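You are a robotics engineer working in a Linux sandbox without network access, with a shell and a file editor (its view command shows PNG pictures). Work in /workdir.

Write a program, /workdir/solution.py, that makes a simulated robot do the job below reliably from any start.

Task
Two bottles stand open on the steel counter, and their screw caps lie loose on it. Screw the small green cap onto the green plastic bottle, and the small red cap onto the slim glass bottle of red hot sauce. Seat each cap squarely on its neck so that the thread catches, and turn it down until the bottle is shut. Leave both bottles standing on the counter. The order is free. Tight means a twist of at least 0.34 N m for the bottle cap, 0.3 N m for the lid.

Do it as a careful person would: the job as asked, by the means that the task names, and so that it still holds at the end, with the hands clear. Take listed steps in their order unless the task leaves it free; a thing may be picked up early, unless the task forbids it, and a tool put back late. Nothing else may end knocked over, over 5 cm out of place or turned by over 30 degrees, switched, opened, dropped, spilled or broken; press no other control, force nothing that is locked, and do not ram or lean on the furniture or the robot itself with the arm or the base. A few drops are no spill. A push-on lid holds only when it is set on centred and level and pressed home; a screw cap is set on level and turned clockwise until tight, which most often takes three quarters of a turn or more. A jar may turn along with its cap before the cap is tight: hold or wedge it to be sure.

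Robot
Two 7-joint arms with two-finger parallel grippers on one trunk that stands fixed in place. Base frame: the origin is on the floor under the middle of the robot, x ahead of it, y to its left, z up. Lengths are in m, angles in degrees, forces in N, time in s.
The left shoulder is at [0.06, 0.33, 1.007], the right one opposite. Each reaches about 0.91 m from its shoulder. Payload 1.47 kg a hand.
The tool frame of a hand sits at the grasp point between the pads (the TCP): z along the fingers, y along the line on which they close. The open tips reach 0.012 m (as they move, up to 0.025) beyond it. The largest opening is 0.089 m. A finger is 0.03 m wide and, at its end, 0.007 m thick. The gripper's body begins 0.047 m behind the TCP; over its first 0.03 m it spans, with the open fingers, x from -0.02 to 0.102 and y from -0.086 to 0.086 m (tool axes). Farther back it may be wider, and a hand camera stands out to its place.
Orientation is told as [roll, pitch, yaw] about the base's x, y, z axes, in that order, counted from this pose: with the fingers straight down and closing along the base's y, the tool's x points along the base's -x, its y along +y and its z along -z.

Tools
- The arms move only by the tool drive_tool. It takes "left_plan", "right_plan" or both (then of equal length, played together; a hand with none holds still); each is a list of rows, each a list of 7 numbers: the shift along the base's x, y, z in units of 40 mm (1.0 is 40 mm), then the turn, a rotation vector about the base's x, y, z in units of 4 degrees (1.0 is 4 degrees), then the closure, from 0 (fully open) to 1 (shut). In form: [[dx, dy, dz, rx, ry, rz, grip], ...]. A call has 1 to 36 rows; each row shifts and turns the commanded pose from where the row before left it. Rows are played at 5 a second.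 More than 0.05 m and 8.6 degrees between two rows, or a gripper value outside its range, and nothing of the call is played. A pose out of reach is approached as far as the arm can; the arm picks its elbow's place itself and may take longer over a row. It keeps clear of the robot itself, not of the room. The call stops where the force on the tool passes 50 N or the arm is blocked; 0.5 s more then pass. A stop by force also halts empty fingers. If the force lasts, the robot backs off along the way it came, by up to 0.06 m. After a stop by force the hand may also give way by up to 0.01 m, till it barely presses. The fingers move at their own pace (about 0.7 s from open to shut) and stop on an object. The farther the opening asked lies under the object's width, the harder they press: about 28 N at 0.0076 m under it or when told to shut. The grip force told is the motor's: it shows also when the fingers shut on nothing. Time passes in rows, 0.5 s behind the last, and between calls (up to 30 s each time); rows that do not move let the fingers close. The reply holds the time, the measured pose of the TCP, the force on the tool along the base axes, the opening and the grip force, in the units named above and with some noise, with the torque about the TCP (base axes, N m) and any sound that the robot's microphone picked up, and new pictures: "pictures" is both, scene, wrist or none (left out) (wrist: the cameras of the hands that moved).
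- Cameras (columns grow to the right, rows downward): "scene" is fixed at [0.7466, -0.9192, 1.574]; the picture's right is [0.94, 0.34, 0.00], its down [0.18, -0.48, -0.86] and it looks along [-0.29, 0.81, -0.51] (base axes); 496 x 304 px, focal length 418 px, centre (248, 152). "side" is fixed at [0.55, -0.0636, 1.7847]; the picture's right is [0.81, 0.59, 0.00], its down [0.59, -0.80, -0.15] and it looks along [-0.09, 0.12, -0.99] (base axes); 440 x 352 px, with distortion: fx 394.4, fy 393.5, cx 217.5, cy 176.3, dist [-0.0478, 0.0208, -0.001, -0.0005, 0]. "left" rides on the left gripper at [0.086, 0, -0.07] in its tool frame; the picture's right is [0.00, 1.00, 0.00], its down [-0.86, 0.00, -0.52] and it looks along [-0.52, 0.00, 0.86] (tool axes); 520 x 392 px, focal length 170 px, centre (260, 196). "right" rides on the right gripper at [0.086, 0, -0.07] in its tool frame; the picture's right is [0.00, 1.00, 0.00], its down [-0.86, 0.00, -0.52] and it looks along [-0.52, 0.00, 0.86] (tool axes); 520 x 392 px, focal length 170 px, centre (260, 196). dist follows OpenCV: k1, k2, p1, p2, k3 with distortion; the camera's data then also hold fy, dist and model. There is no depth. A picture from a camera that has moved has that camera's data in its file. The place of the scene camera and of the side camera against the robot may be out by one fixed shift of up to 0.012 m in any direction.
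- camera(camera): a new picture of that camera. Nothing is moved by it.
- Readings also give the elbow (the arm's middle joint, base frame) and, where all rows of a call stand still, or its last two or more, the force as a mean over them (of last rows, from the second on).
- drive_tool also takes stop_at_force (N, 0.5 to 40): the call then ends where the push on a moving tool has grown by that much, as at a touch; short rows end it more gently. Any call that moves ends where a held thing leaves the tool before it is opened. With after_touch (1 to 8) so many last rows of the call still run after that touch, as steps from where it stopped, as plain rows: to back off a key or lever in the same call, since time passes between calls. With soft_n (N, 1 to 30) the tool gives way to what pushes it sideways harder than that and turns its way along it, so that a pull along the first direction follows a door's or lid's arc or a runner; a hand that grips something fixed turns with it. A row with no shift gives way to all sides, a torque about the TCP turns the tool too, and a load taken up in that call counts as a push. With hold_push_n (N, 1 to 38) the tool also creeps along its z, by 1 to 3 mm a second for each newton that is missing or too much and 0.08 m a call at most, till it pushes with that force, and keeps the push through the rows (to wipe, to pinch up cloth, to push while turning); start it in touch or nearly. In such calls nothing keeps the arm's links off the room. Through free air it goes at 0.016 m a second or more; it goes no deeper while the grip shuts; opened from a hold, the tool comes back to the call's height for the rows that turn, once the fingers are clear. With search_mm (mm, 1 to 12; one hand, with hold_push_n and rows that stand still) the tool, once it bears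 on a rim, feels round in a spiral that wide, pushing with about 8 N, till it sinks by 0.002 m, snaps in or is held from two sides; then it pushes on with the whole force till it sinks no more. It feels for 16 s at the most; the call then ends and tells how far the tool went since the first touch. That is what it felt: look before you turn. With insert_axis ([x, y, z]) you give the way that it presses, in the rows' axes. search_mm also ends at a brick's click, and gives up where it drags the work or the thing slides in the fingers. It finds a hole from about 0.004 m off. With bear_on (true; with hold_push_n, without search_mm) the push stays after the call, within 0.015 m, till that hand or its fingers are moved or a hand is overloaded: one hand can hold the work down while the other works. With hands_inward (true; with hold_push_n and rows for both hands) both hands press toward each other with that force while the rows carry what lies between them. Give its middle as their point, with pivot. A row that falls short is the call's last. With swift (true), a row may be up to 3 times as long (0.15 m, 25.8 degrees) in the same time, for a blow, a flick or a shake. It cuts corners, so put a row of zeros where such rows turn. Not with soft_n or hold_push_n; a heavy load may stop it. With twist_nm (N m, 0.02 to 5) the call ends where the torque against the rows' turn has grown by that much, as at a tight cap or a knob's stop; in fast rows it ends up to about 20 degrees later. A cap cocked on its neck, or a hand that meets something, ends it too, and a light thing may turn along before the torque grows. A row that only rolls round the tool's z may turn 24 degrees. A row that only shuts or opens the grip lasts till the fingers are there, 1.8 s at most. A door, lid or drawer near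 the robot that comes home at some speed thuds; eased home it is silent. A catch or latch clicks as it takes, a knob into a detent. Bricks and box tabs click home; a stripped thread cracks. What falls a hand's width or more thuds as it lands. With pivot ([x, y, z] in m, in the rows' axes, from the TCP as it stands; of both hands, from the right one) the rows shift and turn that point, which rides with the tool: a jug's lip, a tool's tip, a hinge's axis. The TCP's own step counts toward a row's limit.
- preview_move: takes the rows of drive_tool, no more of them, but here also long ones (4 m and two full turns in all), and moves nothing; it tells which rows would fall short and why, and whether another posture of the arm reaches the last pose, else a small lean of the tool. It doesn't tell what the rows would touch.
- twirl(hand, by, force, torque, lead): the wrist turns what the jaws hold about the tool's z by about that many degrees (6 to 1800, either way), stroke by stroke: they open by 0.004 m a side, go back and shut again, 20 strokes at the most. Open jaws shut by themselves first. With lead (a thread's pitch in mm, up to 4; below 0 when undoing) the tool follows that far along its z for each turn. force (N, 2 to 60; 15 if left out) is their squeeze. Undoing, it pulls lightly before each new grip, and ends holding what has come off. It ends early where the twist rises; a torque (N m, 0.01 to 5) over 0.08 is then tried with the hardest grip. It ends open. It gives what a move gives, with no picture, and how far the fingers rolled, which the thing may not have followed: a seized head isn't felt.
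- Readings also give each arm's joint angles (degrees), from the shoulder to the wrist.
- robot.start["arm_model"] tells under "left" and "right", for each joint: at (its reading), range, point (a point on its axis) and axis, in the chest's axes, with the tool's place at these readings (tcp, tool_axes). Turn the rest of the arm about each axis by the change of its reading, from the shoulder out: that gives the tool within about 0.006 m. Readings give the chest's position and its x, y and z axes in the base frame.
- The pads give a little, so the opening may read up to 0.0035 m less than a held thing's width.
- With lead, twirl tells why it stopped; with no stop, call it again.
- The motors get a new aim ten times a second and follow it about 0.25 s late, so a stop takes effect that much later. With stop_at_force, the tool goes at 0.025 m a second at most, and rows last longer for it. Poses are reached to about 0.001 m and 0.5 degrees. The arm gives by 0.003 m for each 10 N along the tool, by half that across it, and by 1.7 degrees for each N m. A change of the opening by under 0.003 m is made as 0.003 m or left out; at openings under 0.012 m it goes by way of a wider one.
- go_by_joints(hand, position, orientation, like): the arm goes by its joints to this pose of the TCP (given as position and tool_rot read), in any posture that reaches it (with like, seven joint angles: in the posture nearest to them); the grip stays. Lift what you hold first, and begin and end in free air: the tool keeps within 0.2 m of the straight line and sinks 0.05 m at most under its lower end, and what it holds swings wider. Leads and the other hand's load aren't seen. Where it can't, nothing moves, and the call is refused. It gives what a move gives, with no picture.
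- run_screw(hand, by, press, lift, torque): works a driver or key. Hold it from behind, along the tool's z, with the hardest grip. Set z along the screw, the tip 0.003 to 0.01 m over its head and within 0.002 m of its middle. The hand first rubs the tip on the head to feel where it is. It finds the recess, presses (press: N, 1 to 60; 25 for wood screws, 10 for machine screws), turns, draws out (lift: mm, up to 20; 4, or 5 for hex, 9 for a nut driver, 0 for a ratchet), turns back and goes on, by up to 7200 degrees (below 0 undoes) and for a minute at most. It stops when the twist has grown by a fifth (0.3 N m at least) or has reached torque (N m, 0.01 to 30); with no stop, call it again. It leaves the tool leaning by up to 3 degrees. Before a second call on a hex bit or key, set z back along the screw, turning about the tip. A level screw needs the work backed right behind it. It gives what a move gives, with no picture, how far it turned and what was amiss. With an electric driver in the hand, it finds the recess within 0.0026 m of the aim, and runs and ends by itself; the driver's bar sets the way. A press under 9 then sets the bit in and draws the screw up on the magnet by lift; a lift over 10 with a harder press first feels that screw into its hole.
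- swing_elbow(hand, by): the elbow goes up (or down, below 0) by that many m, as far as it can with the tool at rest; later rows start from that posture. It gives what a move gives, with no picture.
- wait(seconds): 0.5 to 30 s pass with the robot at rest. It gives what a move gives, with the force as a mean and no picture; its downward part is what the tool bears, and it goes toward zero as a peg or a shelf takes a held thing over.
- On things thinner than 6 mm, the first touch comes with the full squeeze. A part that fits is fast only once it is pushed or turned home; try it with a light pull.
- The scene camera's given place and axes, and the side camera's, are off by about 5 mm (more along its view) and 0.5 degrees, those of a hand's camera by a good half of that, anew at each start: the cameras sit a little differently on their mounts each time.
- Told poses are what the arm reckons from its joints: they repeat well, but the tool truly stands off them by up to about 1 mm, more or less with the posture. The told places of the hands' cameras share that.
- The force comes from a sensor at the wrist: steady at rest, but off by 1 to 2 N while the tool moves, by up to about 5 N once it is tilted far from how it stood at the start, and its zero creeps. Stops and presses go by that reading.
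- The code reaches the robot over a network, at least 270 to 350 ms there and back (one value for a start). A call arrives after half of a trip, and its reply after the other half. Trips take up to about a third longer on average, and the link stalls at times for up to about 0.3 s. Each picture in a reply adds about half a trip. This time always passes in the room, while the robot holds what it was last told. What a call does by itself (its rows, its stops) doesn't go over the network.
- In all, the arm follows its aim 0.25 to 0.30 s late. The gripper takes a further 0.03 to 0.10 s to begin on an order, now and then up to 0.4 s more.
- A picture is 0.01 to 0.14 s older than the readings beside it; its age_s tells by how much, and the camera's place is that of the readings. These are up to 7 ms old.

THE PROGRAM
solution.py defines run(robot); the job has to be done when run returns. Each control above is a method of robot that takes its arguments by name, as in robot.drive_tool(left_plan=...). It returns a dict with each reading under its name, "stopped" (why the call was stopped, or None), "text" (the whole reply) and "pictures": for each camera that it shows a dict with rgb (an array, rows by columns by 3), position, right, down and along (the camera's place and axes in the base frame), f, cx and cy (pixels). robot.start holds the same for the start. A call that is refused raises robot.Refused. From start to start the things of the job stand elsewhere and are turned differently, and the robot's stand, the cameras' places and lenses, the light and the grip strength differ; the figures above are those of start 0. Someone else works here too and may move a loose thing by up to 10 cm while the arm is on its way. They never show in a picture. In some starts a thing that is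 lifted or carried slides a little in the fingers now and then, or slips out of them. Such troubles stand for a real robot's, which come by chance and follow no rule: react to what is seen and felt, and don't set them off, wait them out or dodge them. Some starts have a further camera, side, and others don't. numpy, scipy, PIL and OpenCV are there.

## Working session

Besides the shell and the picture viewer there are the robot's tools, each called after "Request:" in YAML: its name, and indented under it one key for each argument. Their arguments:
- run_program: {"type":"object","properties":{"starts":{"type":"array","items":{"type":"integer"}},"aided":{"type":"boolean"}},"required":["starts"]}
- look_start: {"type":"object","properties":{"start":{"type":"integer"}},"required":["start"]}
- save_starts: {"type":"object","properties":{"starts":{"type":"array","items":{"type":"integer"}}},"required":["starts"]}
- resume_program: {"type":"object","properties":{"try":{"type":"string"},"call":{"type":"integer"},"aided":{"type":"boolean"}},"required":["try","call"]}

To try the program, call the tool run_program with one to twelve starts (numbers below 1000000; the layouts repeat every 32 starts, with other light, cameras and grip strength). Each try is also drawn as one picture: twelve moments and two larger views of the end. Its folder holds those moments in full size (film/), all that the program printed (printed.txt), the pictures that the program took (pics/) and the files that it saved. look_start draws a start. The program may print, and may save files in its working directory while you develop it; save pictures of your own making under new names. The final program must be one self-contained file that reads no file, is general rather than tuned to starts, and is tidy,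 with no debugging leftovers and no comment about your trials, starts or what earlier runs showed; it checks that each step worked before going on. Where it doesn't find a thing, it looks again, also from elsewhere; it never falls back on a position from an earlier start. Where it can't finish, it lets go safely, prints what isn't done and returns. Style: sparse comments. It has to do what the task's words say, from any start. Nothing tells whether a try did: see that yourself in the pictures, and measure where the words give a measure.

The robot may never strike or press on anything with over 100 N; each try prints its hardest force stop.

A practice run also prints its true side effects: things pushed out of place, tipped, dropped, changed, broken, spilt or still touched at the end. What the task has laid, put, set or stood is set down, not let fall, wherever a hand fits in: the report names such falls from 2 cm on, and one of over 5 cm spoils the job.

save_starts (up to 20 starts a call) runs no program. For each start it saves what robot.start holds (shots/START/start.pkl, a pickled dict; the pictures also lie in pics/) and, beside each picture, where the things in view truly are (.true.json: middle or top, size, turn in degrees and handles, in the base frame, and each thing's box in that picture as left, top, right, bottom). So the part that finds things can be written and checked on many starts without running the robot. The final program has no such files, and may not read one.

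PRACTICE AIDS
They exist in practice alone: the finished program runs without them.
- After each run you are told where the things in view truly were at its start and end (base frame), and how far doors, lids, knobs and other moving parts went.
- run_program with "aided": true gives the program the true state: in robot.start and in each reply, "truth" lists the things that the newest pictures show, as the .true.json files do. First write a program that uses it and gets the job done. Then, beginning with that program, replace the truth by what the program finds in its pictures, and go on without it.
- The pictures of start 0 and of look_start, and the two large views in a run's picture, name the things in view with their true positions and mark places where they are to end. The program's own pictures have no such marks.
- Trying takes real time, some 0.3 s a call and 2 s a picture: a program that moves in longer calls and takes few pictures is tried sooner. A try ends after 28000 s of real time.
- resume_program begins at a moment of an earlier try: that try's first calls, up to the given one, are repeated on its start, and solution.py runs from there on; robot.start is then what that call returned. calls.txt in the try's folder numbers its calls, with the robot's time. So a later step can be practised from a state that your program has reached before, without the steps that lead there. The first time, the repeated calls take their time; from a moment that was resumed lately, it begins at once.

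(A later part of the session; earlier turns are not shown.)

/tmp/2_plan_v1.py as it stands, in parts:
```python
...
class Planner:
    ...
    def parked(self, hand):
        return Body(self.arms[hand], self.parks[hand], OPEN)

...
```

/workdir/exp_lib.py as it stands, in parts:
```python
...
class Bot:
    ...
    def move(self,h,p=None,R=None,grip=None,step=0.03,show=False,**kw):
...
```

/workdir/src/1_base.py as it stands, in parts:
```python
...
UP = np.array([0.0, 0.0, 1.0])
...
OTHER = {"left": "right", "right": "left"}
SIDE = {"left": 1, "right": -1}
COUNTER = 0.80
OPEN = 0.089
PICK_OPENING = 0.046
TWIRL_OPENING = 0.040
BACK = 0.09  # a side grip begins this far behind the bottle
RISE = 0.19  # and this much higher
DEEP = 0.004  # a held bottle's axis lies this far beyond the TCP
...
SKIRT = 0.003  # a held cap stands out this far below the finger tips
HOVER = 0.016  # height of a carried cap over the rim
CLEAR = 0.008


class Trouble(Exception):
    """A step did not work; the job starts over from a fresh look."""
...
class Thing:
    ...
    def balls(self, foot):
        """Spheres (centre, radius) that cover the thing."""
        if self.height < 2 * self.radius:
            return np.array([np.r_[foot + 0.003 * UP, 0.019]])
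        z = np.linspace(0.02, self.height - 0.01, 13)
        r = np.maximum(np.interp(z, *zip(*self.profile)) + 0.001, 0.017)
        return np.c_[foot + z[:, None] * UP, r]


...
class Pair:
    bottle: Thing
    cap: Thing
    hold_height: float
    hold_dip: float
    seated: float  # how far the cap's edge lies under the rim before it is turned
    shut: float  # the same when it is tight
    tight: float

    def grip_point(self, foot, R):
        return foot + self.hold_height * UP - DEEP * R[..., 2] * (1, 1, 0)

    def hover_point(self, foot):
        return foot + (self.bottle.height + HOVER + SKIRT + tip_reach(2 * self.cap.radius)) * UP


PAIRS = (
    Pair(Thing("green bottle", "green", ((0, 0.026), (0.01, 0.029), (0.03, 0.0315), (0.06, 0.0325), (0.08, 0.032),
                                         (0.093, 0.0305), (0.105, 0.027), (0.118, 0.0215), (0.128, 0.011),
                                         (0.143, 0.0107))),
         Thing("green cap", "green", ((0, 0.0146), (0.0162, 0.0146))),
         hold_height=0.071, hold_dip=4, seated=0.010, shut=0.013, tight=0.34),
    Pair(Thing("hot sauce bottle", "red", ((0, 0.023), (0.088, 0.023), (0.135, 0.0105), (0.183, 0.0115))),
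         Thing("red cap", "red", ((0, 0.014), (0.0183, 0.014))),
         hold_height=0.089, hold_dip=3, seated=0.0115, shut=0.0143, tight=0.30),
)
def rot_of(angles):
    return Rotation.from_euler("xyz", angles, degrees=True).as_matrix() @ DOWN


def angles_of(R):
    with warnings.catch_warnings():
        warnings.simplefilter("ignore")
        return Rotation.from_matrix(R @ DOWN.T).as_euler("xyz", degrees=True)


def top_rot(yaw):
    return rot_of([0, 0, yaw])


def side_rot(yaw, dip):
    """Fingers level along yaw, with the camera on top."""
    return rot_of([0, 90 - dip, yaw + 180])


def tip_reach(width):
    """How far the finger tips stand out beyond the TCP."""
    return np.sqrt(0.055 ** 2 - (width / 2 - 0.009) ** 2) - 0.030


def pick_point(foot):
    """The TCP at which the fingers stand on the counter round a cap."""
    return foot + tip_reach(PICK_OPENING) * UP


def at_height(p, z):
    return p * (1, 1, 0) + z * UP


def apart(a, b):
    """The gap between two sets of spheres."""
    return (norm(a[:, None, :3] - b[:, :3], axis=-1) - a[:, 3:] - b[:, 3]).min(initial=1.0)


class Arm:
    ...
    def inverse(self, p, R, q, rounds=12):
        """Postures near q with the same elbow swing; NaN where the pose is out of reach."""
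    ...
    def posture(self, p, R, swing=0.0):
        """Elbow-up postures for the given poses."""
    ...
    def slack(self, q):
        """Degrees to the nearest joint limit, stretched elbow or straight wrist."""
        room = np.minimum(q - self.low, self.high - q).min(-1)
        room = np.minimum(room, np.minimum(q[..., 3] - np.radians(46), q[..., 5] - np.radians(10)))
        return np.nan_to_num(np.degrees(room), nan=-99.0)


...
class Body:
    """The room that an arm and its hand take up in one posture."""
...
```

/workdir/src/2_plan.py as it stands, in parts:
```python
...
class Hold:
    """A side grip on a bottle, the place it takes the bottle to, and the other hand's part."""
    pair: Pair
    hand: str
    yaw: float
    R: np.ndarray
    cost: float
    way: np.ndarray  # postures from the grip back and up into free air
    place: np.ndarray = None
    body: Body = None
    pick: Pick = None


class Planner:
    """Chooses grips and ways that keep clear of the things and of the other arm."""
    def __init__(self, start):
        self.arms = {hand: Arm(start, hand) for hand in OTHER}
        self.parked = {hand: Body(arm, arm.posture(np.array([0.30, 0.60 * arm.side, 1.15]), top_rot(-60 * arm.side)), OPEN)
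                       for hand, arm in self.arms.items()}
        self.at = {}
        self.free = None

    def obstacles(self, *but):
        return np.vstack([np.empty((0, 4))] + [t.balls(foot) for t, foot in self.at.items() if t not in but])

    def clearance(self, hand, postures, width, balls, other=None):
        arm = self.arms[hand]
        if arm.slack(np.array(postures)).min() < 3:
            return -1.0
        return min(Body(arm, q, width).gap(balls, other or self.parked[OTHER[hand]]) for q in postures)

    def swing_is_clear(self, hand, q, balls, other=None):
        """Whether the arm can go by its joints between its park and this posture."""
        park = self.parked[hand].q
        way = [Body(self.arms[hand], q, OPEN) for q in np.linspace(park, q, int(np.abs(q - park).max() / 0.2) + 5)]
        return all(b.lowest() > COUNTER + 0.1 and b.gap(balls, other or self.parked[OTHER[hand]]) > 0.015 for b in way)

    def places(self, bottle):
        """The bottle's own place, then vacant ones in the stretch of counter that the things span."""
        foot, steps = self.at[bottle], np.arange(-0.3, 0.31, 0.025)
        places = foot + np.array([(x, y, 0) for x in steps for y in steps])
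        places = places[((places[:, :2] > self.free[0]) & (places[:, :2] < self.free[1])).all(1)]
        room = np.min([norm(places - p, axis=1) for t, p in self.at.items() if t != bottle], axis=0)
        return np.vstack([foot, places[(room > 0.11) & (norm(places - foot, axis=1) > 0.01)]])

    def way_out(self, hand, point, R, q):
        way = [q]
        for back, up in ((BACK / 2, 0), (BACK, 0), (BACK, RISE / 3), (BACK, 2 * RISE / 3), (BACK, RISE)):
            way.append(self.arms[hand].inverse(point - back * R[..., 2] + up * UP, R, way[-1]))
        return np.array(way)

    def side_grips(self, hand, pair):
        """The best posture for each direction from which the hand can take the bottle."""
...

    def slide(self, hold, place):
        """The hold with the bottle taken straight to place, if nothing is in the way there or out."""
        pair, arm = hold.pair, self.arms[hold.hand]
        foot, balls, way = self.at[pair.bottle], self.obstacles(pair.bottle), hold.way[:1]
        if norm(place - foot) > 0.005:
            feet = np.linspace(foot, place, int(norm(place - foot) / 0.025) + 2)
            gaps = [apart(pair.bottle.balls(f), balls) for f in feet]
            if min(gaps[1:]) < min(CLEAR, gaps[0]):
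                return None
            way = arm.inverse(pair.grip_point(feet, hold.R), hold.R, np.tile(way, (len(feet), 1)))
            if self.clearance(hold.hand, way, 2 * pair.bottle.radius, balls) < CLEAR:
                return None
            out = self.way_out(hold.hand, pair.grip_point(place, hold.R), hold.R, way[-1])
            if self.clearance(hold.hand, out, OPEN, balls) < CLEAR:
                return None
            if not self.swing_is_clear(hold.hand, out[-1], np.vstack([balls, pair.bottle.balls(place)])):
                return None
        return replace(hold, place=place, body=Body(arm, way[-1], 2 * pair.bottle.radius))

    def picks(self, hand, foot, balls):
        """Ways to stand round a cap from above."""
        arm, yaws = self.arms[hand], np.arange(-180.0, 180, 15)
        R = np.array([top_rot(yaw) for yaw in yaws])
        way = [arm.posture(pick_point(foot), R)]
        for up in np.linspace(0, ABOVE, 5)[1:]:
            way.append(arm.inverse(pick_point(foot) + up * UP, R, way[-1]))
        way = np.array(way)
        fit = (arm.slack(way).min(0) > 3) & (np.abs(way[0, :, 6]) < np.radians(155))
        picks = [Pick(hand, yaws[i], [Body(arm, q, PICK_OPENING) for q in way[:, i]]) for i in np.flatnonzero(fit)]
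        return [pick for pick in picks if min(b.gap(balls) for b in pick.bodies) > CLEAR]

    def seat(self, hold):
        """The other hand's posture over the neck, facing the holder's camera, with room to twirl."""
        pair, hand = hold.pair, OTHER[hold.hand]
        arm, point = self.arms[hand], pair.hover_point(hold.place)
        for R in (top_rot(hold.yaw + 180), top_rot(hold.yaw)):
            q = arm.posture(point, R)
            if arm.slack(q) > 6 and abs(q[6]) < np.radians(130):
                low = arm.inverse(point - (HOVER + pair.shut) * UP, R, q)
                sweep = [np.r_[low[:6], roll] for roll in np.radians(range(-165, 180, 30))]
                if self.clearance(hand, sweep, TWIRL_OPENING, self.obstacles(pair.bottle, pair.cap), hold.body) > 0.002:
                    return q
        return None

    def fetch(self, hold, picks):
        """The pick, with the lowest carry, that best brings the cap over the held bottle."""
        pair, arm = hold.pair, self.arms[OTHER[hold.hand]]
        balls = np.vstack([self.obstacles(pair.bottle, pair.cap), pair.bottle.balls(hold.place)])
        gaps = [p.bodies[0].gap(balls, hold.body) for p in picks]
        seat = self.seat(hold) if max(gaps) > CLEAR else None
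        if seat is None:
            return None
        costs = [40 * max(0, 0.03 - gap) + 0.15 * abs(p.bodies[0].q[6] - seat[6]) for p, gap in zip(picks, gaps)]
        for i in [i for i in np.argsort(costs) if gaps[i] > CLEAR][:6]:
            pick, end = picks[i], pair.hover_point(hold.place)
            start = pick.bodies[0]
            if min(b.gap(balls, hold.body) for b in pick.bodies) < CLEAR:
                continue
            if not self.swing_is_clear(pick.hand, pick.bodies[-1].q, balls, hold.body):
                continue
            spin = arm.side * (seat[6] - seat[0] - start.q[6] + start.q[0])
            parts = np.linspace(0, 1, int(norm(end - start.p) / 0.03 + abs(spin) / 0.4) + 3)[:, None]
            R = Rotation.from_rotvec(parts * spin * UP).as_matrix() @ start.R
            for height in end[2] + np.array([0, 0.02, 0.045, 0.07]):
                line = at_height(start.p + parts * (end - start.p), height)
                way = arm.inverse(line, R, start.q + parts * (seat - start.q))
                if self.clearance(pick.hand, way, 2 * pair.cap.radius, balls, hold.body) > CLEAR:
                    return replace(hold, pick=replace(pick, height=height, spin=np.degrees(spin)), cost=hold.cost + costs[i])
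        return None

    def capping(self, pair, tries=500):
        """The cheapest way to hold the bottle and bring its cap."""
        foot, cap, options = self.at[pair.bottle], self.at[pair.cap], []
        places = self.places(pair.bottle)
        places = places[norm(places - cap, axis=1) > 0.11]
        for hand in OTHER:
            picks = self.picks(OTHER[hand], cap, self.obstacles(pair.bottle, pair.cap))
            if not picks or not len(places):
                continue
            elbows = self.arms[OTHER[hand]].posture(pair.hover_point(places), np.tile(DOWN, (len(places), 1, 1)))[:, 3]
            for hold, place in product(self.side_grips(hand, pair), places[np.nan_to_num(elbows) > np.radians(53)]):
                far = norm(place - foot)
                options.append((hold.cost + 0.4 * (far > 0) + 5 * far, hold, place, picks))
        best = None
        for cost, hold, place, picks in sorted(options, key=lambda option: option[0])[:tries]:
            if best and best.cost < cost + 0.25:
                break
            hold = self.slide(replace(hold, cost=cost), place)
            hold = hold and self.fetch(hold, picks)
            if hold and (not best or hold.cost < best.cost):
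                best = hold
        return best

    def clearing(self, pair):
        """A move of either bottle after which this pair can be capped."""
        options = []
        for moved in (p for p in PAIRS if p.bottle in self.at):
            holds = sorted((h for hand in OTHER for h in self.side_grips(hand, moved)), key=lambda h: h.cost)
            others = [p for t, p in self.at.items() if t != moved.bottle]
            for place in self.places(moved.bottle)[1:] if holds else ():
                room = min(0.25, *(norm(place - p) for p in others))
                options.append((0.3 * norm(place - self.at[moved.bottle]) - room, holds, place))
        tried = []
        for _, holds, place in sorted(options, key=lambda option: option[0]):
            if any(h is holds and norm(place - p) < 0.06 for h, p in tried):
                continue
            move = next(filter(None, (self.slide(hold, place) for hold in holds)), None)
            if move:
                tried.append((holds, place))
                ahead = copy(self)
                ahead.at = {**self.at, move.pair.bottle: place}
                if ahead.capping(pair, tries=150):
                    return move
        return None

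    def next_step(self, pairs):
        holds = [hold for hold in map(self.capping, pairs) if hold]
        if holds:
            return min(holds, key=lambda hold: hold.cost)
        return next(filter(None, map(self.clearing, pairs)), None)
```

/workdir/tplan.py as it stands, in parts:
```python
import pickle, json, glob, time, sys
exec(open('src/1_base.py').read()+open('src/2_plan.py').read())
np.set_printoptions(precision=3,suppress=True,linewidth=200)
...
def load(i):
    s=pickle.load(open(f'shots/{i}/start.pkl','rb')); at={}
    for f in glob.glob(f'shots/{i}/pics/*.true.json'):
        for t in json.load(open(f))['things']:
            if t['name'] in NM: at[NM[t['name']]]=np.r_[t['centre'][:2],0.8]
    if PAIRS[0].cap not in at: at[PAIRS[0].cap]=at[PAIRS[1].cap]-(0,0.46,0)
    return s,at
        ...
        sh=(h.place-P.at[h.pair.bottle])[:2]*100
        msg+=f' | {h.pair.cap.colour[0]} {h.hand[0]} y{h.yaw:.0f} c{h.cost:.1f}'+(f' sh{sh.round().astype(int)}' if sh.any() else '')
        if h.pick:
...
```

```bash
cd /workdir && export OMP_NUM_THREADS=1 && cat > /tmp/d3.py <<'E'
import sys; sys.argv=['x']
exec(open('tplan.py').read().split("if __name__")[0])
for i,hot,lid in ((23,(0.577,0.341),(0.48,0.23)),(12,(0.465,0.357),(0.478,0.273)),(24,(0.564,0.374),(0.53,0.28))):
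    s,at=load(i); xy=np.array(list(at.values()))[:,:2]
    at[PAIRS[1].bottle]=np.r_[hot,0.8]; at[PAIRS[1].cap]=np.r_[lid,0.8]; xy=np.vstack([xy,hot,lid]); del at[PAIRS[0].cap]
    P=Planner(s); P.at=at; P.free=(xy.min(0)-(0.005,0.12),xy.max(0)+(0.005,0.12))
    pair=PAIRS[1]; print(i,P.free)
    for hand in OTHER:
        H=P.side_grips(hand,pair)
        print(hand,[(int(h.yaw),round(float(h.cost),2)) for h in H])
        ok=[tuple((p[:2]*100).round().astype(int).tolist()) for p in P.places(pair.bottle)[1:] if any(P.slide(h,p) for h in H[::2])]
        print('  slides',ok)
    arm=P.arms['left']
    for yaw in range(-85,86,17):
        R=side_rot(yaw,3); pt=pair.grip_point(at[pair.bottle],R)
        for sw in (0,):
            w=P.way_out('left',pt,R,arm.posture(pt,R,sw)); print('   ',yaw,arm.slack(w).round(),np.degrees(w[0]).round(),np.degrees(w[-1]).round(), P.clearance('left',w,OPEN,P.obstacles(pair.bottle)))
print(np.degrees(arm.low),np.degrees(arm.high))
E
python /tmp/d3.py
```

```text
23 (array([ 0.475, -0.35 ]), array([0.582, 0.461]))
left [(-85, 0.26), (-80, 0.24), (-75, 0.23), (-70, 0.21), (-65, 0.2), (-60, 0.18), (-55, 0.21), (-50, 0.27), (-45, 0.34), (-40, 0.42), (-35, 0.49), (-30, 0.57), (-25, 0.65), (25, 0.69), (30, 0.9), (35, 1.07), (40, 1.09), (45, 1.01), (50, 0.94), (55, 0.87), (60, 0.79)]
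  slides [(48, 34), (48, 37), (48, 39), (48, 42), (48, 44), (50, 34), (50, 37), (50, 39), (50, 42), (50, 44), (53, 34), (53, 37), (53, 39), (53, 42), (53, 44), (55, 12), (55, 14), (55, 32), (55, 34), (55, 37), (55, 39), (55, 42), (55, 44), (58, 12), (58, 14), (58, 17), (58, 29), (58, 32), (58, 37), (58, 39), (58, 42), (58, 44)]
right [(15, 0.61), (20, 0.41), (25, 0.28), (30, 0.49), (35, 0.7), (40, 1.03), (45, 1.4), (60, 1.41)]
  slides [(48, 34), (48, 37), (48, 39), (48, 42), (48, 44), (50, 34), (50, 37), (50, 39), (50, 42), (53, 34), (53, 37), (53, 39), (53, 42), (55, 32), (55, 34), (55, 37), (55, 39), (58, 17), (58, 29), (58, 32), (58, 37)]
    -85 [31. 32. 34. 39. 40. 38.] [ -29.   44.    0.   97.   69.  103. -144.] [ -39.   33.    0.   84.   70.  118. -123.] 0.10911485539382497
    -68 [26. 26. 27. 33. 40. 47.] [ -30.   34.    0.  115.   81.   92. -149.] [ -42.   15.    0.  110.   76.  104. -128.] 0.0998158470243893
    -51 [19. 19. 20. 28. 36. 46.] [ -29.   25.    0.  131.   98.   83. -156.] [ -42.   -3.    0.  132.   86.   91. -129.] 0.09586640006142993
    -34 [12. 12. 12. 23. 28. 30.] [ -24.   18.    0.  143.  120.   77. -163.] [ -37.  -22.    0.  151.  100.   73. -130.] 0.0828520582184731
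    -17 [ 4.  4.  4. 14. 16. 20.] [ -14.   12.    0.  151.  147.   73. -171.] [ -18.  -39.    0.  161.  124.   44. -136.] 0.06852153055448591
    0 [-4. -4. -4. -3. -2. -1.] [  -2.   10.    0.  154.  178.   71. -179.] [  -2.  -43.    0.  160.  176.   24. -176.] -1.0
    17 [ 3.  3.  3. 13. 15. 20.] [  10.   12.    0.  152. -151.   72.  172.] [  12.  -40.    0.  161. -130.   40.  139.] -1.0
    34 [11. 11. 11. 22. 26. 28.] [  20.   17.    0.  144. -124.   76.  164.] [  32.  -25.    0.  153. -103.   70.  130.] 0.01770318985697231
    51 [18. 18. 18. 27. 36. 45.] [  26.   24.    0.  133. -101.   82.  157.] [ 40.  -6.   0. 135. -87.  89. 130.] 0.014384986604361858
    68 [25. 25. 26. 32. 39. 47.] [ 28.  32.   0. 118. -84.  90. 150.] [ 40.  12.   0. 114. -77. 103. 128.] -0.018148175926230782
    85 [30. 32. 33. 38. 44. 42.] [ 27.  43.   0. 100. -70. 101. 145.] [ 37.  30.   0.  88. -71. 116. 124.] -0.046591425463640784
12 (array([ 0.46, -0.3 ]), array([0.535, 0.477]))
left [(-85, 0.29), (-80, 0.28), (-75, 0.29), (-70, 0.3), (-65, 0.33), (-60, 0.41), (-55, 0.47), (-50, 0.52), (-45, 0.56), (-40, 0.61), (-35, 0.66), (-30, 0.71), (40, 0.71), (45, 0.66), (50, 0.61), (55, 0.57), (60, 0.59), (65, 0.76), (70, 1.0)]
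  slides [(47, 41), (47, 43), (47, 46), (49, 41), (49, 43), (49, 46), (52, 38), (52, 41), (52, 43), (52, 46)]
right [(35, 0.15), (40, 0.2), (45, 0.38), (50, 0.68), (70, 1.29)]
  slides [(47, 41), (47, 43), (49, 41), (49, 43), (52, 38), (52, 41)]
    -85 [21. 22. 24. 29. 35. 43.] [ -38.   32.    0.  117.   60.  103. -154.] [ -48.   20.    0.  102.   61.  123. -132.] 0.09212436822297365
    -68 [18. 18. 19. 26. 34. 42.] [ -41.   24.    0.  132.   72.   95. -157.] [ -55.    4.    0.  123.   66.  113. -133.] 0.08663665228480893
    -51 [13. 14. 14. 23. 33. 38.] [ -41.   15.    0.  147.   87.   88. -162.] [ -60.  -14.    0.  143.   74.  104. -132.] 0.0769883749996014
    -34 [ 8.  8.  9. 16. 16. 18.] [ -38.    7.    0.  159.  107.   83. -167.] [ -61.  -38.    0.  163.   84.   93. -125.] 0.06715048143219397
    -17 [ 2.  3.  1. -5. -5.  1.] [ -28.   -0.    0.  170.  134.   80. -173.] [ -44.  -75.    0.  180.   95.   61. -106.] -1.0
    0 [ -4.  -3. -12. -12.  -3.  -9.] [  -9.   -5.    0.  175.  171.   78. -179.] [  -0.  -80.    0.  173.  159.    1. -159.] -1.0
    17 [ -0.   0.  -6. -13. -10.  -3.] [  13.   -3.    0.  173. -149.   79.  175.] [   1.  -88.    0.  184. -100.   18.  101.] -1.0
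    34 [ 5.  6.  6.  7.  7. 10.] [  27.    4.    0.  165. -118.   81.  170.] [ 51. -53.   0. 171. -90.  84. 118.] 0.051296746894151354
    51 [11. 11. 12. 23. 27. 29.] [ 33.  12.   0. 153. -95.  85. 164.] [ 54. -24.   0. 152. -79.  99. 130.] 0.039044669260535333
    68 [16. 16. 17. 25. 33. 42.] [ 34.  20.   0. 139. -78.  91. 159.] [ 49.  -4.   0. 133. -70. 109. 133.] 0.019954208454079834
    85 [20. 21. 22. 28. 34. 42.] [ 32.  29.   0. 124. -65.  99. 155.] [ 44.  13.   0. 112. -63. 119. 133.] -0.04766854320810339
24 (array([ 0.52, -0.3 ]), array([0.589, 0.494]))
left [(-85, 0.26), (-80, 0.24), (-75, 0.23), (-70, 0.21), (-65, 0.2), (-60, 0.18), (-55, 0.19), (-50, 0.25), (-45, 0.31), (-40, 0.38), (-35, 0.45), (-30, 0.52), (-25, 0.59), (-20, 0.67), (30, 0.7), (35, 0.72), (40, 0.86), (45, 0.97), (50, 1.05), (55, 1.06), (60, 1.0)]
  slides [(54, 40), (54, 42), (54, 45), (54, 47), (56, 40), (56, 42), (56, 45), (56, 47)]
right [(25, 0.72), (30, 0.6), (35, 0.63), (40, 0.83), (45, 1.1)]
  slides [(54, 40)]
    -85 [31. 33. 34. 36. 36. 34.] [ -33.   45.    0.   95.   66.  105. -144.] [ -42.   36.    0.   80.   69.  122. -123.] 0.08960497008179263
    -68 [26. 27. 28. 33. 40. 48.] [ -35.   35.    0.  114.   78.   94. -149.] [ -46.   17.    0.  107.   73.  108. -127.] 0.07825876436447743
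    -51 [20. 20. 20. 28. 37. 45.] [ -34.   26.    0.  129.   94.   85. -155.] [ -48.   -1.    0.  130.   82.   95. -130.] 0.0687486141058091
    -34 [13. 13. 13. 23. 30. 32.] [ -30.   18.    0.  142.  114.   78. -162.] [ -44.  -20.    0.  149.   95.   79. -129.] 0.06363644487364395
    -17 [ 6.  5.  6. 15. 16. 19.] [ -21.   12.    0.  152.  140.   74. -169.] [ -28.  -39.    0.  162.  116.   52. -131.] 0.06209629410354714
    0 [-3. -3. -2.  2.  7. 12.] [  -9.    9.    0.  156.  171.   72. -178.] [  -7.  -46.    0.  162.  161.   24. -163.] -1.0
    17 [ 1.  1.  1.  9. 12. 18.] [   4.   10.    0.  155. -157.   73.  174.] [   4.  -45.    0.  163. -138.   32.  144.] -1.0
    34 [ 9.  9.  9. 20. 21. 23.] [  15.   14.    0.  148. -129.   76.  166.] [  27.  -32.    0.  158. -106.   65.  129.] 0.028865814297412296
    51 [16. 16. 16. 25. 35. 40.] [  22.   21.    0.  137. -105.   81.  159.] [ 36. -12.   0. 141. -89.  86. 130.] 0.013471865607827382
    68 [23. 23. 23. 30. 38. 46.] [ 24.  29.   0. 123. -86.  88. 152.] [ 37.   7.   0. 121. -78. 100. 129.] -0.010338442530041202
    85 [28. 29. 30. 36. 42. 49.] [ 24.  39.   0. 106. -72.  98. 147.] [ 35.  25.   0.  96. -71. 114. 126.] -0.059973265467762535
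[-175. -116. -175.   -3. -175.  -95. -175.] [175. 118. 175. 181. 175. 178. 175.]
```

```bash
cd /workdir && export OMP_NUM_THREADS=1 && python - <<'E'
s=open('src/2_plan.py').read()
a=s.index("    def slide("); b=s.index("    def picks(")
s=s[:a]+'''    def carry(self, hold, place):
        """The hold with the bottle taken straight to place, if nothing is in the way there or out."""
        pair, arm, lift = hold.pair, self.arms[hold.hand], 0.0
        foot, balls, way = self.at[pair.bottle], self.obstacles(pair.bottle), hold.way[:1]
        if norm(place - foot) > 0.005:
            feet = np.linspace(foot, place, int(norm(place - foot) / 0.025) + 2)
            for lift in LIFTS:
                gaps = [apart(pair.bottle.balls(f + lift * UP), balls) for f in feet]
                if min(gaps[1:]) > min(CLEAR, gaps[0]):
                    break
            else:
                return None
            way = arm.inverse(pair.grip_point(feet, hold.R), hold.R, np.tile(way, (len(feet), 1)))
            if self.clearance(hold.hand, way, 2 * pair.bottle.radius, balls) < CLEAR:
                return None
            out = self.way_out(hold.hand, pair.grip_point(place, hold.R), hold.R, way[-1])
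            if self.clearance(hold.hand, out, OPEN, balls) < CLEAR:
                return None
            if not self.swing_is_clear(hold.hand, out[-1], np.vstack([balls, pair.bottle.balls(place)])):
                return None
        body = Body(arm, way[-1], 2 * pair.bottle.radius)
        return replace(hold, place=place, lift=lift, body=body, cost=hold.cost + 1.5 * (lift > LIFTS[0]))

'''+s[b:]
s=s.replace("self.slide(","self.carry(").replace("    place: np.ndarray = None\n","    place: np.ndarray = None\n    lift: float = 0.0\n")
s=s.replace("""            move = next(filter(None, (self.carry(hold, place) for hold in holds)), None)
            if move:
                tried.append((holds, place))
""","""            move = next(filter(None, (self.carry(hold, place) for hold in holds)), None)
            if move and move.lift <= lift:
                tried.append((holds, place))
""").replace("def clearing(self, pair):","def clearing(self, pair, lift):")
s=s.replace("return next(filter(None, map(self.clearing, pairs)), None)","return next(filter(None, (self.clearing(pair, lift) for lift in LIFTS for pair in pairs)), None)")
open('src/2_plan.py','w').write(s)
s=open('src/1_base.py').read()
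s=s.replace("CLEAR = 0.008\n","LIFTS = (0.004, 0.028)  # a bottle is carried just off the counter, or over a cap\nCLEAR = 0.008\n")
s=s.replace("z = np.linspace(0.02, self.height - 0.01, 13)","z = np.linspace(0.8 * self.radius, self.height - 0.01, 13)")
open('src/1_base.py','w').write(s)
s=open('tplan.py').read()
s=s.replace("if sh.any() else '')","if sh.any() else '')+(' HIGH' if h.lift>0.01 else '')")
open('tplan.py','w').write(s)
E
(for k in 1 2; do python tplan.py 0 32 $k; done > /tmp/a.txt 2>&1 &  for k in 3 4; do python tplan.py 0 32 $k; done > /tmp/b.txt 2>&1; wait); cat /tmp/a.txt /tmp/b.txt | grep -c CLEARING;  cat /tmp/a.txt /tmp/b.txt | grep 'NO PLAN\|HIGH\|Error' | cut -c1-300
```

```text
25
24  | g l y45 c0.8 sh[-2 -2] h1.01 sp-0 | g r y0 c0.0 sh[  0 -10] CLEARING | r r y15 c3.5 sh[ -5 -15] HIGH h1.03 sp-30 3.4s
12  | g l y45 c0.1 h0.99 sp30 NO PLAN!!! {'green bottle': array([0.474, 0.09 ]), 'hot sauce bottle': array([0.465, 0.357]), 'red cap': array([0.478, 0.273])} 24.2s
27  | r r y-10 c0.6 sh[-2  0] h1.03 sp-25 | g l y-15 c3.9 sh[-5 20] HIGH h0.99 sp45 2.2s
23  | g l y20 c0.1 h0.99 sp20 | r r y20 c4.1 sh[-10 -22] HIGH h1.03 sp-40 6.8s
24  | g l y35 c0.1 h0.99 sp20 | g r y-5 c0.0 sh[  5 -12] CLEARING | r r y30 c3.6 sh[  3 -22] HIGH h1.03 sp-15 6.2s
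30  | r r y-30 c0.1 h1.03 sp-30 | r l y10 c0.0 sh[ 0 10] CLEARING | g l y-15 c3.6 sh[-5 23] HIGH h0.99 sp30 3.4s
```

```bash
cd /workdir && df -h . | tail -1 && python - <<'E'
s=open('src/2_plan.py').read()
s=s.replace("""                if self.clearance(hand, sweep, TWIRL_OPENING, self.obstacles(pair.bottle, pair.cap), hold.body) > 0.002:
                    return q
""","""                balls, away = self.obstacles(pair.bottle, pair.cap), arm.inverse(point + AWAY * UP, R, q)
                if (self.clearance(hand, sweep + [away], TWIRL_OPENING, balls, hold.body) > 0.002
                        and self.swing_is_clear(hand, away, np.vstack([balls, pair.bottle.balls(hold.place)]), hold.body)):
                    return q
""")
s=s.replace("""            for height in end[2] + np.array([0, 0.02, 0.045, 0.07]):
                line = at_height(start.p + parts * (end - start.p), height)
""","""            for height in end[2] + np.array([0.016, 0.04, AWAY]):
                line = at_height(start.p + parts * (end - start.p), height - 0.012)  # the cap may hang low
""")
open('src/2_plan.py','w').write(s)
s=open('src/1_base.py').read()
s=s.replace("LIFTS = (","AWAY = 0.07  # the hand leaves the neck by this much before it swings\nLIFTS = (")
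s=s.replace("""    hold_dip: float
""","""    hold_dip: float
    hold_width: float
""").replace("hold_dip=4,","hold_dip=4, hold_width=0.064,").replace("hold_dip=3,","hold_dip=3, hold_width=0.0455,")
open('src/1_base.py','w').write(s)
E
cat > src/3_see.py <<'E'


class View:
    """A hand camera's picture."""

    def __init__(self, picture, p, R, width):
        self.picture, self.p, self.R, self.width = picture, p, R, width


class Eyes:
    pass
E
cat > src/4_job.py <<'E'


class Bot:
    """The robot's controls, with its latest readings."""

    def __init__(self, robot):
        self.robot, self.now = robot, dict(robot.start)
        self.closure = {hand: 0.0 for hand in OTHER}

    def call(self, control, **arguments):
        reply = getattr(self.robot, control)(**arguments)
        self.now.update(reply)
        return reply

    def position(self, hand):
        return np.array(self.now[hand + "_position"])

    def rotation(self, hand):
        return rot_of(self.now[hand + "_tool_rot"])

    def width(self, hand):
        return self.now[hand + "_grip_width"]

    def view(self, hand):
        return View(self.now["pictures"][hand], self.position(hand), self.rotation(hand), self.width(hand))

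    def look(self, hand):
        self.call("camera", camera=hand)
        return self.view(hand)

    def drive(self, hand, shift=(0, 0, 0), turn=(0, 0, 0), rows=1, **stops):
        """Plays a straight move in equal rows; returns why it was stopped, if it was."""
        row = [*(np.divide(shift, 0.04 * rows).tolist() + np.divide(turn, 4 * rows).tolist()), self.closure[hand]]
        for done in range(0, rows, 36):
            plan = {hand + "_plan": [row] * min(36, rows - done)}
            stopped = self.call("drive_tool", pictures="none", **plan, **stops)["stopped"]
            if stopped:
                return stopped
        return None

    def move(self, hand, p, R=None, spin=0.0, step=0.025):
        """Goes straight to a pose, or to a point while spinning about the vertical."""
        shift, turn = p - self.position(hand), spin * UP
        if R is not None:
            turn = Rotation.from_matrix(R @ self.rotation(hand).T).as_rotvec(degrees=True)
        stopped = self.drive(hand, shift, turn, int(max(norm(shift) / step, norm(turn) / 8)) + 1)
        if norm(p - self.position(hand)) > 0.005:
            raise Trouble(f"the {hand} hand fell short: {stopped}")

    def lower(self, hand, depth, force):
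        """Goes down gently; tells whether something was touched."""
        return self.drive(hand, -depth * UP, rows=int(depth / 0.0015) + 1, stop_at_force=force) is not None

    def grip(self, hand, opening):
        self.closure[hand] = float(1 - opening / OPEN)
        self.drive(hand)
        return self.width(hand)

    def swing(self, hand, body):
        """Goes by the joints to a planned posture."""
        try:
            self.call("go_by_joints", hand=hand, position=body.p.tolist(), orientation=angles_of(body.R).tolist(),
                      like=np.degrees(body.q).tolist())
        except self.robot.Refused as refusal:
            raise Trouble(f"the {hand} arm can't swing: {refusal}")
        if norm(body.p - self.position(hand)) > 0.01:
            raise Trouble(f"the {hand} arm stopped in its swing: {self.now['stopped']}")


class Job:
    def __init__(self, robot):
        self.bot, self.plan, self.eyes = Bot(robot), Planner(robot.start), Eyes()
        self.todo = list(PAIRS)

    def park(self, hand):
        self.bot.swing(hand, self.plan.parked[hand])

    def survey(self, views):
        """Finds the bottles and the loose caps, from more and more places."""
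        wanted = [pair.bottle for pair in PAIRS] + [pair.cap for pair in self.todo]
        for x, y in ((0.58, 0.19), (0.44, 0.22), (0.58, 0.40), (0.40, 0.42)):
            for hand, arm in self.plan.arms.items():
                self.bot.swing(hand, Body(arm, arm.posture(np.array([x, y * arm.side, 1.14]), top_rot(180)), OPEN))
                views.append(self.bot.look(hand))
            found = self.eyes.survey(views, wanted) if len(views) >= 4 else {}
            if len(found) == len(wanted):
                break
        for hand in OTHER:
            self.park(hand)
        self.plan.at = found
        self.plan.widen()

    def confirm(self, hand, thing):
        """Looks again at a thing that the hand is nearing."""
        foot = self.eyes.locate(self.bot.look(hand), thing, self.plan.at[thing])
        if foot is None:
            raise Trouble(f"the {thing.name} is no longer where it was")
        self.plan.at[thing] = foot
        return foot

    def close_on_bottle(self, hold):
        pair = hold.pair
        self.bot.move(hold.hand, pair.grip_point(self.confirm(hold.hand, pair.bottle), hold.R), hold.R)
        if abs(self.bot.grip(hold.hand, 0) - pair.hold_width) > 0.005:
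            raise Trouble(f"the {pair.bottle.name} is not between the fingers")

    def carry_bottle(self, hold, place):
        """Takes the held bottle to place, stands it there and opens the fingers."""
        bot, hand, bottle = self.bot, hold.hand, hold.pair.bottle
        offset = bot.position(hand) - self.plan.at[bottle]
        try:
            bot.move(hand, bot.position(hand) + hold.lift * UP, hold.R, step=0.004)
            bot.move(hand, place + offset + hold.lift * UP, hold.R, step=0.012)
        finally:
            self.plan.at[bottle] = at_height(bot.position(hand) - offset, COUNTER)
            bot.lower(hand, hold.lift + 0.004, 3)
            bot.grip(hand, OPEN)

    @contextmanager
    def holding(self, hold):
        """Takes the bottle from the side to its place, and leaves it standing whatever happens."""
        bot, hand, pair, ahead = self.bot, hold.hand, hold.pair, hold.R[:, 2]
        bot.swing(hand, Body(self.plan.arms[hand], hold.way[-1], OPEN))
        try:
            for back in (BACK, BACK / 2, 0):
                point = pair.grip_point(self.confirm(hand, pair.bottle), hold.R)
                bot.move(hand, point - back * ahead, hold.R, step=0.025 if back == BACK else 0.012)
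            self.close_on_bottle(hold)
            if hold.lift:
                self.carry_bottle(hold, hold.place)
                if hold.pick:
                    self.close_on_bottle(hold)
            yield
        finally:
            bot.grip(hand, OPEN)
            p = bot.position(hand)
            p -= ahead * max(0, BACK + (p - self.plan.at[pair.bottle]) @ (ahead * (1, 1, 0)) + DEEP)
            bot.move(hand, p, hold.R, step=0.015)
            bot.move(hand, at_height(p, COUNTER + pair.hold_height + RISE), hold.R)
            self.park(hand)

    def take_cap(self, hold):
        bot, hand, cap, R = self.bot, hold.pick.hand, hold.pair.cap, top_rot(hold.pick.yaw)
        bot.grip(hand, PICK_OPENING)
        for up in (0.10, 0.03, 0.006):
            bot.move(hand, pick_point(self.confirm(hand, cap)) + up * UP, R, step=0.025 if up > 0.02 else 0.008)
        point = pick_point(self.confirm(hand, cap))
        bot.move(hand, point + 0.006 * UP, R)
        if not bot.lower(hand, 0.014, 3) or abs(bot.position(hand)[2] - point[2]) > 0.006:
            raise Trouble(f"the fingers did not find the counter round the {cap.name}")
        rise = SKIRT + tip_reach(2 * cap.radius) - tip_reach(PICK_OPENING)
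        bot.move(hand, at_height(point, bot.position(hand)[2] + rise + 0.001), R)
        if abs(bot.grip(hand, 0) - 2 * cap.radius) > 0.003:
            raise Trouble(f"the {cap.name} is not between the fingers")

    def carry_cap(self, hold, goal, spin):
        bot, hand, height = self.bot, hold.pick.hand, hold.pick.height
        bot.move(hand, at_height(bot.position(hand), height))
        bot.move(hand, at_height(goal, height), spin=spin)

    def held_cap(self, hold):
        """Where the holder's camera sees the edge of the carried cap."""
        bot, hand, cap = self.bot, hold.pick.hand, hold.pair.cap
        guess = bot.position(hand) - (tip_reach(2 * cap.radius) + SKIRT) * UP
        edge = self.eyes.cap(bot.look(hold.hand), hold.pair, guess)
        if edge is None or abs(bot.width(hand) - 2 * cap.radius) > 0.003:
            raise Trouble(f"the {cap.name} has left the fingers")
        return edge

    def seat_cap(self, hold, rim):
        """Brings the cap over the rim by eye, and lets it down onto the thread by touch."""
        bot, hand, pair = self.bot, hold.pick.hand, hold.pair
        R = top_rot(hold.pick.yaw + hold.pick.spin)
        for _ in range(3):
            for _ in range(5):
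                miss = rim + 0.008 * UP - self.held_cap(hold)
                if norm(miss[:2]) < 0.0008 and abs(miss[2]) < 0.004:
                    break
                bot.move(hand, bot.position(hand) + miss, R, step=0.01)
            start = bot.position(hand)
            on_rim = start[2] - 0.008 + miss[2]
            bot.lower(hand, start[2] - on_rim + pair.seated + 0.004, 3)
            print("   depth", on_rim - bot.position(hand)[2])
            if on_rim - bot.position(hand)[2] < 0.004:
                bot.drive(hand, rows=3, hold_push_n=6, search_mm=5)
                print("   searched", on_rim - bot.position(hand)[2], bot.position(hand) - start)
            if abs(on_rim - bot.position(hand)[2] - pair.seated) < 0.003:
                return
            bot.move(hand, at_height(bot.position(hand), start[2]), R, step=0.008)
        raise Trouble(f"the {pair.cap.name} does not go over the neck")

    def tighten(self, hold, rim):
        bot, hand, pair = self.bot, hold.pick.hand, hold.pair
        bot.grip(hand, TWIRL_OPENING)
        edge = self.eyes.cap(bot.look(hold.hand), pair, rim - pair.seated * UP)
        print("   seated", edge - rim)
        reply = bot.call("twirl", hand=hand, by=540, force=15, torque=pair.tight + 0.09, lead=3)
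        print("   twirl", reply["stopped"], reply.get("fingers rolled"), reply.get("strokes"), reply["text"][-300:])
        edge = self.eyes.cap(bot.look(hold.hand), pair, rim - pair.shut * UP)
        print("   shut", edge - rim)

    def shut(self, hold):
        bot, hand, pair = self.bot, hold.pick.hand, hold.pair
        rim = self.eyes.rim(bot.look(hold.hand), pair, self.plan.at[pair.bottle] + pair.bottle.height * UP)
        bot.swing(hand, hold.pick.bodies[-1])
        try:
            self.take_cap(hold)
            self.carry_cap(hold, rim, hold.pick.spin)
            bot.move(hand, pair.hover_point(rim - pair.bottle.height * UP), step=0.01)
            self.seat_cap(hold, rim)
            self.tighten(hold, rim)
            self.todo.remove(pair)
            del self.plan.at[pair.cap]
        finally:
            bot.grip(hand, PICK_OPENING)
            bot.move(hand, at_height(bot.position(hand), pair.hover_point(hold.place)[2] + AWAY))
            bot.grip(hand, OPEN)
            self.park(hand)

    def run(self):
        views = [self.bot.view(hand) for hand in OTHER]
        for hand, side in SIDE.items():
            p = self.bot.position(hand)
            self.bot.move(hand, np.array([p[0], side * max(side * p[1], 0.22), p[2]]))
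        for _ in range(4):
            try:
                self.survey(views)
                while self.todo:
                    hold = self.plan.next_step(self.todo)
                    print(hold.pair.cap.name, hold.hand, hold.yaw, hold.place - self.plan.at[hold.pair.bottle], bool(hold.pick))
                    with self.holding(hold):
                        if hold.pick:
                            self.shut(hold)
                break
            except Trouble as trouble:
                print("Starting over:", trouble)
                views = []


def run(robot):
    Job(robot).run()
E
python - <<'E'
s=open('/workdir/src/2_plan.py').read()
s=s.replace("""        self.free = None

""","""        self.free = np.array([[np.inf, np.inf], [-np.inf, -np.inf]])

    def widen(self):
        \"\"\"The counter counts as bare in the stretch that the things span.\"\"\"
        for foot in self.at.values():
            self.free[0] = np.minimum(self.free[0], foot[:2] - (0.005, 0.12))
            self.free[1] = np.maximum(self.free[1], foot[:2] + (0.005, 0.12))

""")
s=s.replace('''        """The bottle's own place, then vacant ones in the stretch of counter that the things span."""''','''        """The bottle's own place, then the vacant ones."""''')
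open('/workdir/src/2_plan.py','w').write(s)
E
cat > dev_log.py <<'E'


import pickle
np.set_printoptions(precision=4, suppress=True, linewidth=200)
NM = {'lime juice bottle': PAIRS[0].bottle, 'bottle cap': PAIRS[0].cap, 'hot sauce bottle': PAIRS[1].bottle, 'lid': PAIRS[1].cap}
TRUTH, LOG, NOW = {}, [], {}
def _note(reply):
    for t in reply.get('truth') or []:
        if t['name'] in NM:
            old = TRUTH.get(NM[t['name']])
            if old and norm(np.subtract(old['centre'], t['centre'])[:2]) > 0.02 and NOW.get('closed') is not None and abs(t['centre'][2] - old['centre'][2]) < 0.003:
                print('   (truth: %s %s -> %s at t=%s)' % (t['name'], old['centre'], t['centre'], reply.get('time_s')))
            TRUTH[NM[t['name']]] = t
_call, _view, _init = Bot.call, Bot.view, Bot.__init__
def call(self, control, **kw):
    reply = _call(self, control, **kw); NOW['closed'] = 1; NOW['n'] = NOW.get('n', 0) + 1; _note(reply)
    st = reply.get('stopped')
    if st and 'as much as was asked' not in st: print('   [stop] call', NOW['n'], 't', reply['time_s'], control, st[:150])
    if 'sound' in reply and reply['sound']: print('   [sound]', NOW['n'], reply['sound'])
    return reply
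def init(self, robot):
    _init(self, robot); _note(robot.start); NOW['bot'] = self
def view(self, hand):
    v = _view(self, hand); pic = self.now['pictures'][hand]
    v.index = len(LOG); v.truth = {k.name: t for k, t in TRUTH.items()}
    LOG.append(dict(hand=hand, call=NOW.get('n', 0), pic={k: x for k, x in pic.items() if k != 'rgb'}, png=cv2.imencode('.png', np.asarray(pic['rgb']))[1], uses=[],
                    now={k: x for k, x in self.now.items() if k not in ('pictures', 'arm_model', 'text')}, truth=v.truth))
    return v
Bot.call, Bot.view, Bot.__init__ = call, view, init
def _foot(thing):
    t = TRUTH[thing]; return np.array(t['centre']) - thing.height / 2 * UP
def _wrap(name):
    real = getattr(Eyes, name, None)
    def method(self, v, what, *a, **k):
        out = real(self, v, what, *a, **k) if real and not USE_TRUTH else AIDED[name](v, what, *a)
        for w in v if isinstance(v, list) else [v]:
            LOG[w.index]['uses'].append((name, [t.name for t in what] if isinstance(what, list) else getattr(what, 'cap', what).name, [np.array(x) for x in a if isinstance(x, np.ndarray)],
                                         {t.name: x for t, x in out.items()} if isinstance(out, dict) else out))
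        return out
    setattr(Eyes, name, method)
def _locate(v, thing, guess):
    f = at_height(_foot(thing), COUNTER); return f if norm(f - guess) < 0.02 else None
def _cap(v, pair, guess):
    f = _foot(pair.cap); return f if norm(f - guess) < 0.02 else None
AIDED = dict(survey=lambda v, wanted: {t: at_height(_foot(t), COUNTER) + np.r_[np.random.normal(0, 0.002, 2), 0] for t in wanted if t in TRUTH}, locate=_locate, cap=_cap,
             rim=lambda v, pair, guess: at_height(_foot(pair.bottle), COUNTER + pair.bottle.height))
for _n in AIDED: _wrap(_n)
_run = run
def run(robot):
    try: _run(robot)
    finally:
        pickle.dump(LOG, open('log.pkl', 'wb'))
        print('end t', NOW['bot'].now['time_s'], 'calls', NOW['n'], 'pics', len(LOG)); print('.' * 1500)
E
cat > build.sh <<'E'
#!/bin/sh
# build.sh [truth|log] [extra.py]
cd /workdir
cat src/1_base.py src/2_plan.py src/3_see.py src/4_job.py > solution.py
[ "$1" = truth ] && { printf '\nUSE_TRUTH = True\n'; cat dev_log.py; } >> solution.py
[ "$1" = log ] && { printf '\nUSE_TRUTH = False\n'; cat dev_log.py; } >> solution.py
[ -n "$2" ] && cat "$2" >> solution.py
python -c "import ast;ast.parse(open('solution.py').read())" && wc -l solution.py
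E
chmod +x build.sh; ./build.sh truth; export OMP_NUM_THREADS=1; (python tplan.py 0 16 > /tmp/a.txt 2>&1 &  python tplan.py 16 32 > /tmp/b.txt 2>&1; wait); cat /tmp/a.txt /tmp/b.txt | grep 'NO PLAN\|HIGH\|Error\|CLEAR' | cut -c1-260
```

```text
/dev/vda        252G  1.6G   80G   2% /
767 solution.py
4  | r r y-15 c0.4 h1.04 sp0 | r r y-15 c0.0 sh[ 0 -2] CLEARING | g l y-75 c1.2 sh[-10  -5] h1.06 sp30 5.3s
8  | g l y45 c0.6 h1.03 sp30 | g r y85 c0.3 sh[  0 -17] CLEARING | r r y10 c0.9 sh[ 0 -2] h1.04 sp-80 2.4s
15  | g l y10 c0.0 h1.00 sp25 | g r y-40 c0.1 sh[  0 -22] CLEARING | r r y-25 c0.9 sh[-5  5] h1.04 sp5 3.6s
16  | r r y-10 c0.8 sh[-5  0] h1.04 sp-55 | r l y15 c0.0 sh[5 0] CLEARING | g l y-70 c1.6 sh[-7 15] h1.00 sp20 2.7s
19  | g l y45 c0.1 h1.03 sp30 | g r y85 c0.4 sh[  0 -15] CLEARING | r r y10 c0.7 sh[ 0 -5] h1.04 sp-20 1.8s
20  | g l y15 c0.1 h1.00 sp30 | g r y-35 c0.1 sh[  0 -22] CLEARING | r r y-20 c0.6 sh[-2  0] h1.04 sp-20 1.9s
23  | g l y20 c0.1 h1.00 sp20 | g r y-20 c0.1 sh[ 0 -2] CLEARING | r r y15 c2.2 sh[ -7 -15] h1.04 sp-45 4.2s
24  | g l y35 c0.1 h1.00 sp20 | g r y-5 c0.0 sh[ 0 -7] CLEARING | r r y10 c2.7 sh[ -2 -15] h1.04 sp-20 2.9s
25  | g l y15 c0.7 sh[-5  0] h1.00 sp30 | g r y-10 c0.0 sh[  0 -10] CLEARING | r r y10 c1.2 sh[ -5 -10] h1.04 sp-20 4.4s
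27  | r r y-15 c0.7 sh[-2  3] h1.04 sp-15 | r l y15 c0.0 sh[0 3] CLEARING | g l y-10 c3.0 sh[ 0 20] h1.00 sp35 3.3s
```

Request:
run_program:
  starts: [0]
  aided: true

```text
start 0: the program ran to its end; ended at 211 s after 101 calls; force stops 0; side effects: none; picture: runs/012_start0/film.png
truly, at the start (base frame, m): lime juice bottle middle [0.559, -0.075, 0.871], turned -28.0 degrees; hot sauce bottle middle [0.599, 0.156, 0.891], turned -52.0 degrees; lid middle [0.53, 0.23, 0.809], turned 180.0 degrees; bottle cap middle [0.53, -0.23, 0.808], turned 180.0 degrees
truly, at the end (base frame, m): lime juice bottle middle [0.56, -0.075, 0.871], turned -26.0 degrees; hot sauce bottle middle [0.576, 0.079, 0.891], turned -39.0 degrees
truly, parts that move: right counter drawer slides from 0 (shut) to 380 (open) mm: 0 at the start, 0 to 0 on the way, 0 at the end; left counter drawer slides from 0 (shut) to 380 (open) mm: 0 at the start, 0 to 0 on the way, 0 at the end
 to the torque asked for 260.0 4 ce: 0.1
right_joint angles: [19.0, 17.7, 9.4, 95.7, -3.2, 66.6, 57.8]
right_elbow: [0.188, -0.277, 1.27]
chest position: [0.0002, 0.0, 1.0069]
chest axes: [[1.0, 0.0, 0.0], [0.0, 1.0, 0.0], [0.0, 0.0, 1.0]]
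fingers rolled: 260.0
strokes: 4
stopped: the twist at the wrist rose to the torque asked for
   shut [ 0.     -0.001  -0.0131]
red cap right 10.0 [-0.025 -0.075  0.   ] True
   depth 0.012350000000000083
   seated [ 0.      0.     -0.0122]
   [stop] call 92 t 194.0 twirl the twist at the wrist rose to the torque asked for
   twirl the twist at the wrist rose to the torque asked for 253.0 4 ight_joint angles: [54.6, 31.9, -4.3, 117.4, -132.8, 63.2, 159.6]
right_elbow: [0.1789, -0.1699, 1.2281]
chest position: [0.0002, 0.0, 1.0069]
chest axes: [[1.0, 0.0, 0.0], [0.0, 1.0, 0.0], [0.0, 0.0, 1.0]]
fingers rolled: 253.0
strokes: 4
stopped: the twist at the wrist rose to the torque asked for
   shut [-0.001   0.     -0.0142]
end t 211.3 calls 101 pics 31
............................................................................................................................................................................................................................................................................................................................................................................................................................................................................................................................................................................................................................................................................................................................................................................................................................................................................................................................................................................................................................................................................................................................................................................................................................................................................................................................................................................................................................................................................................................................................................
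```

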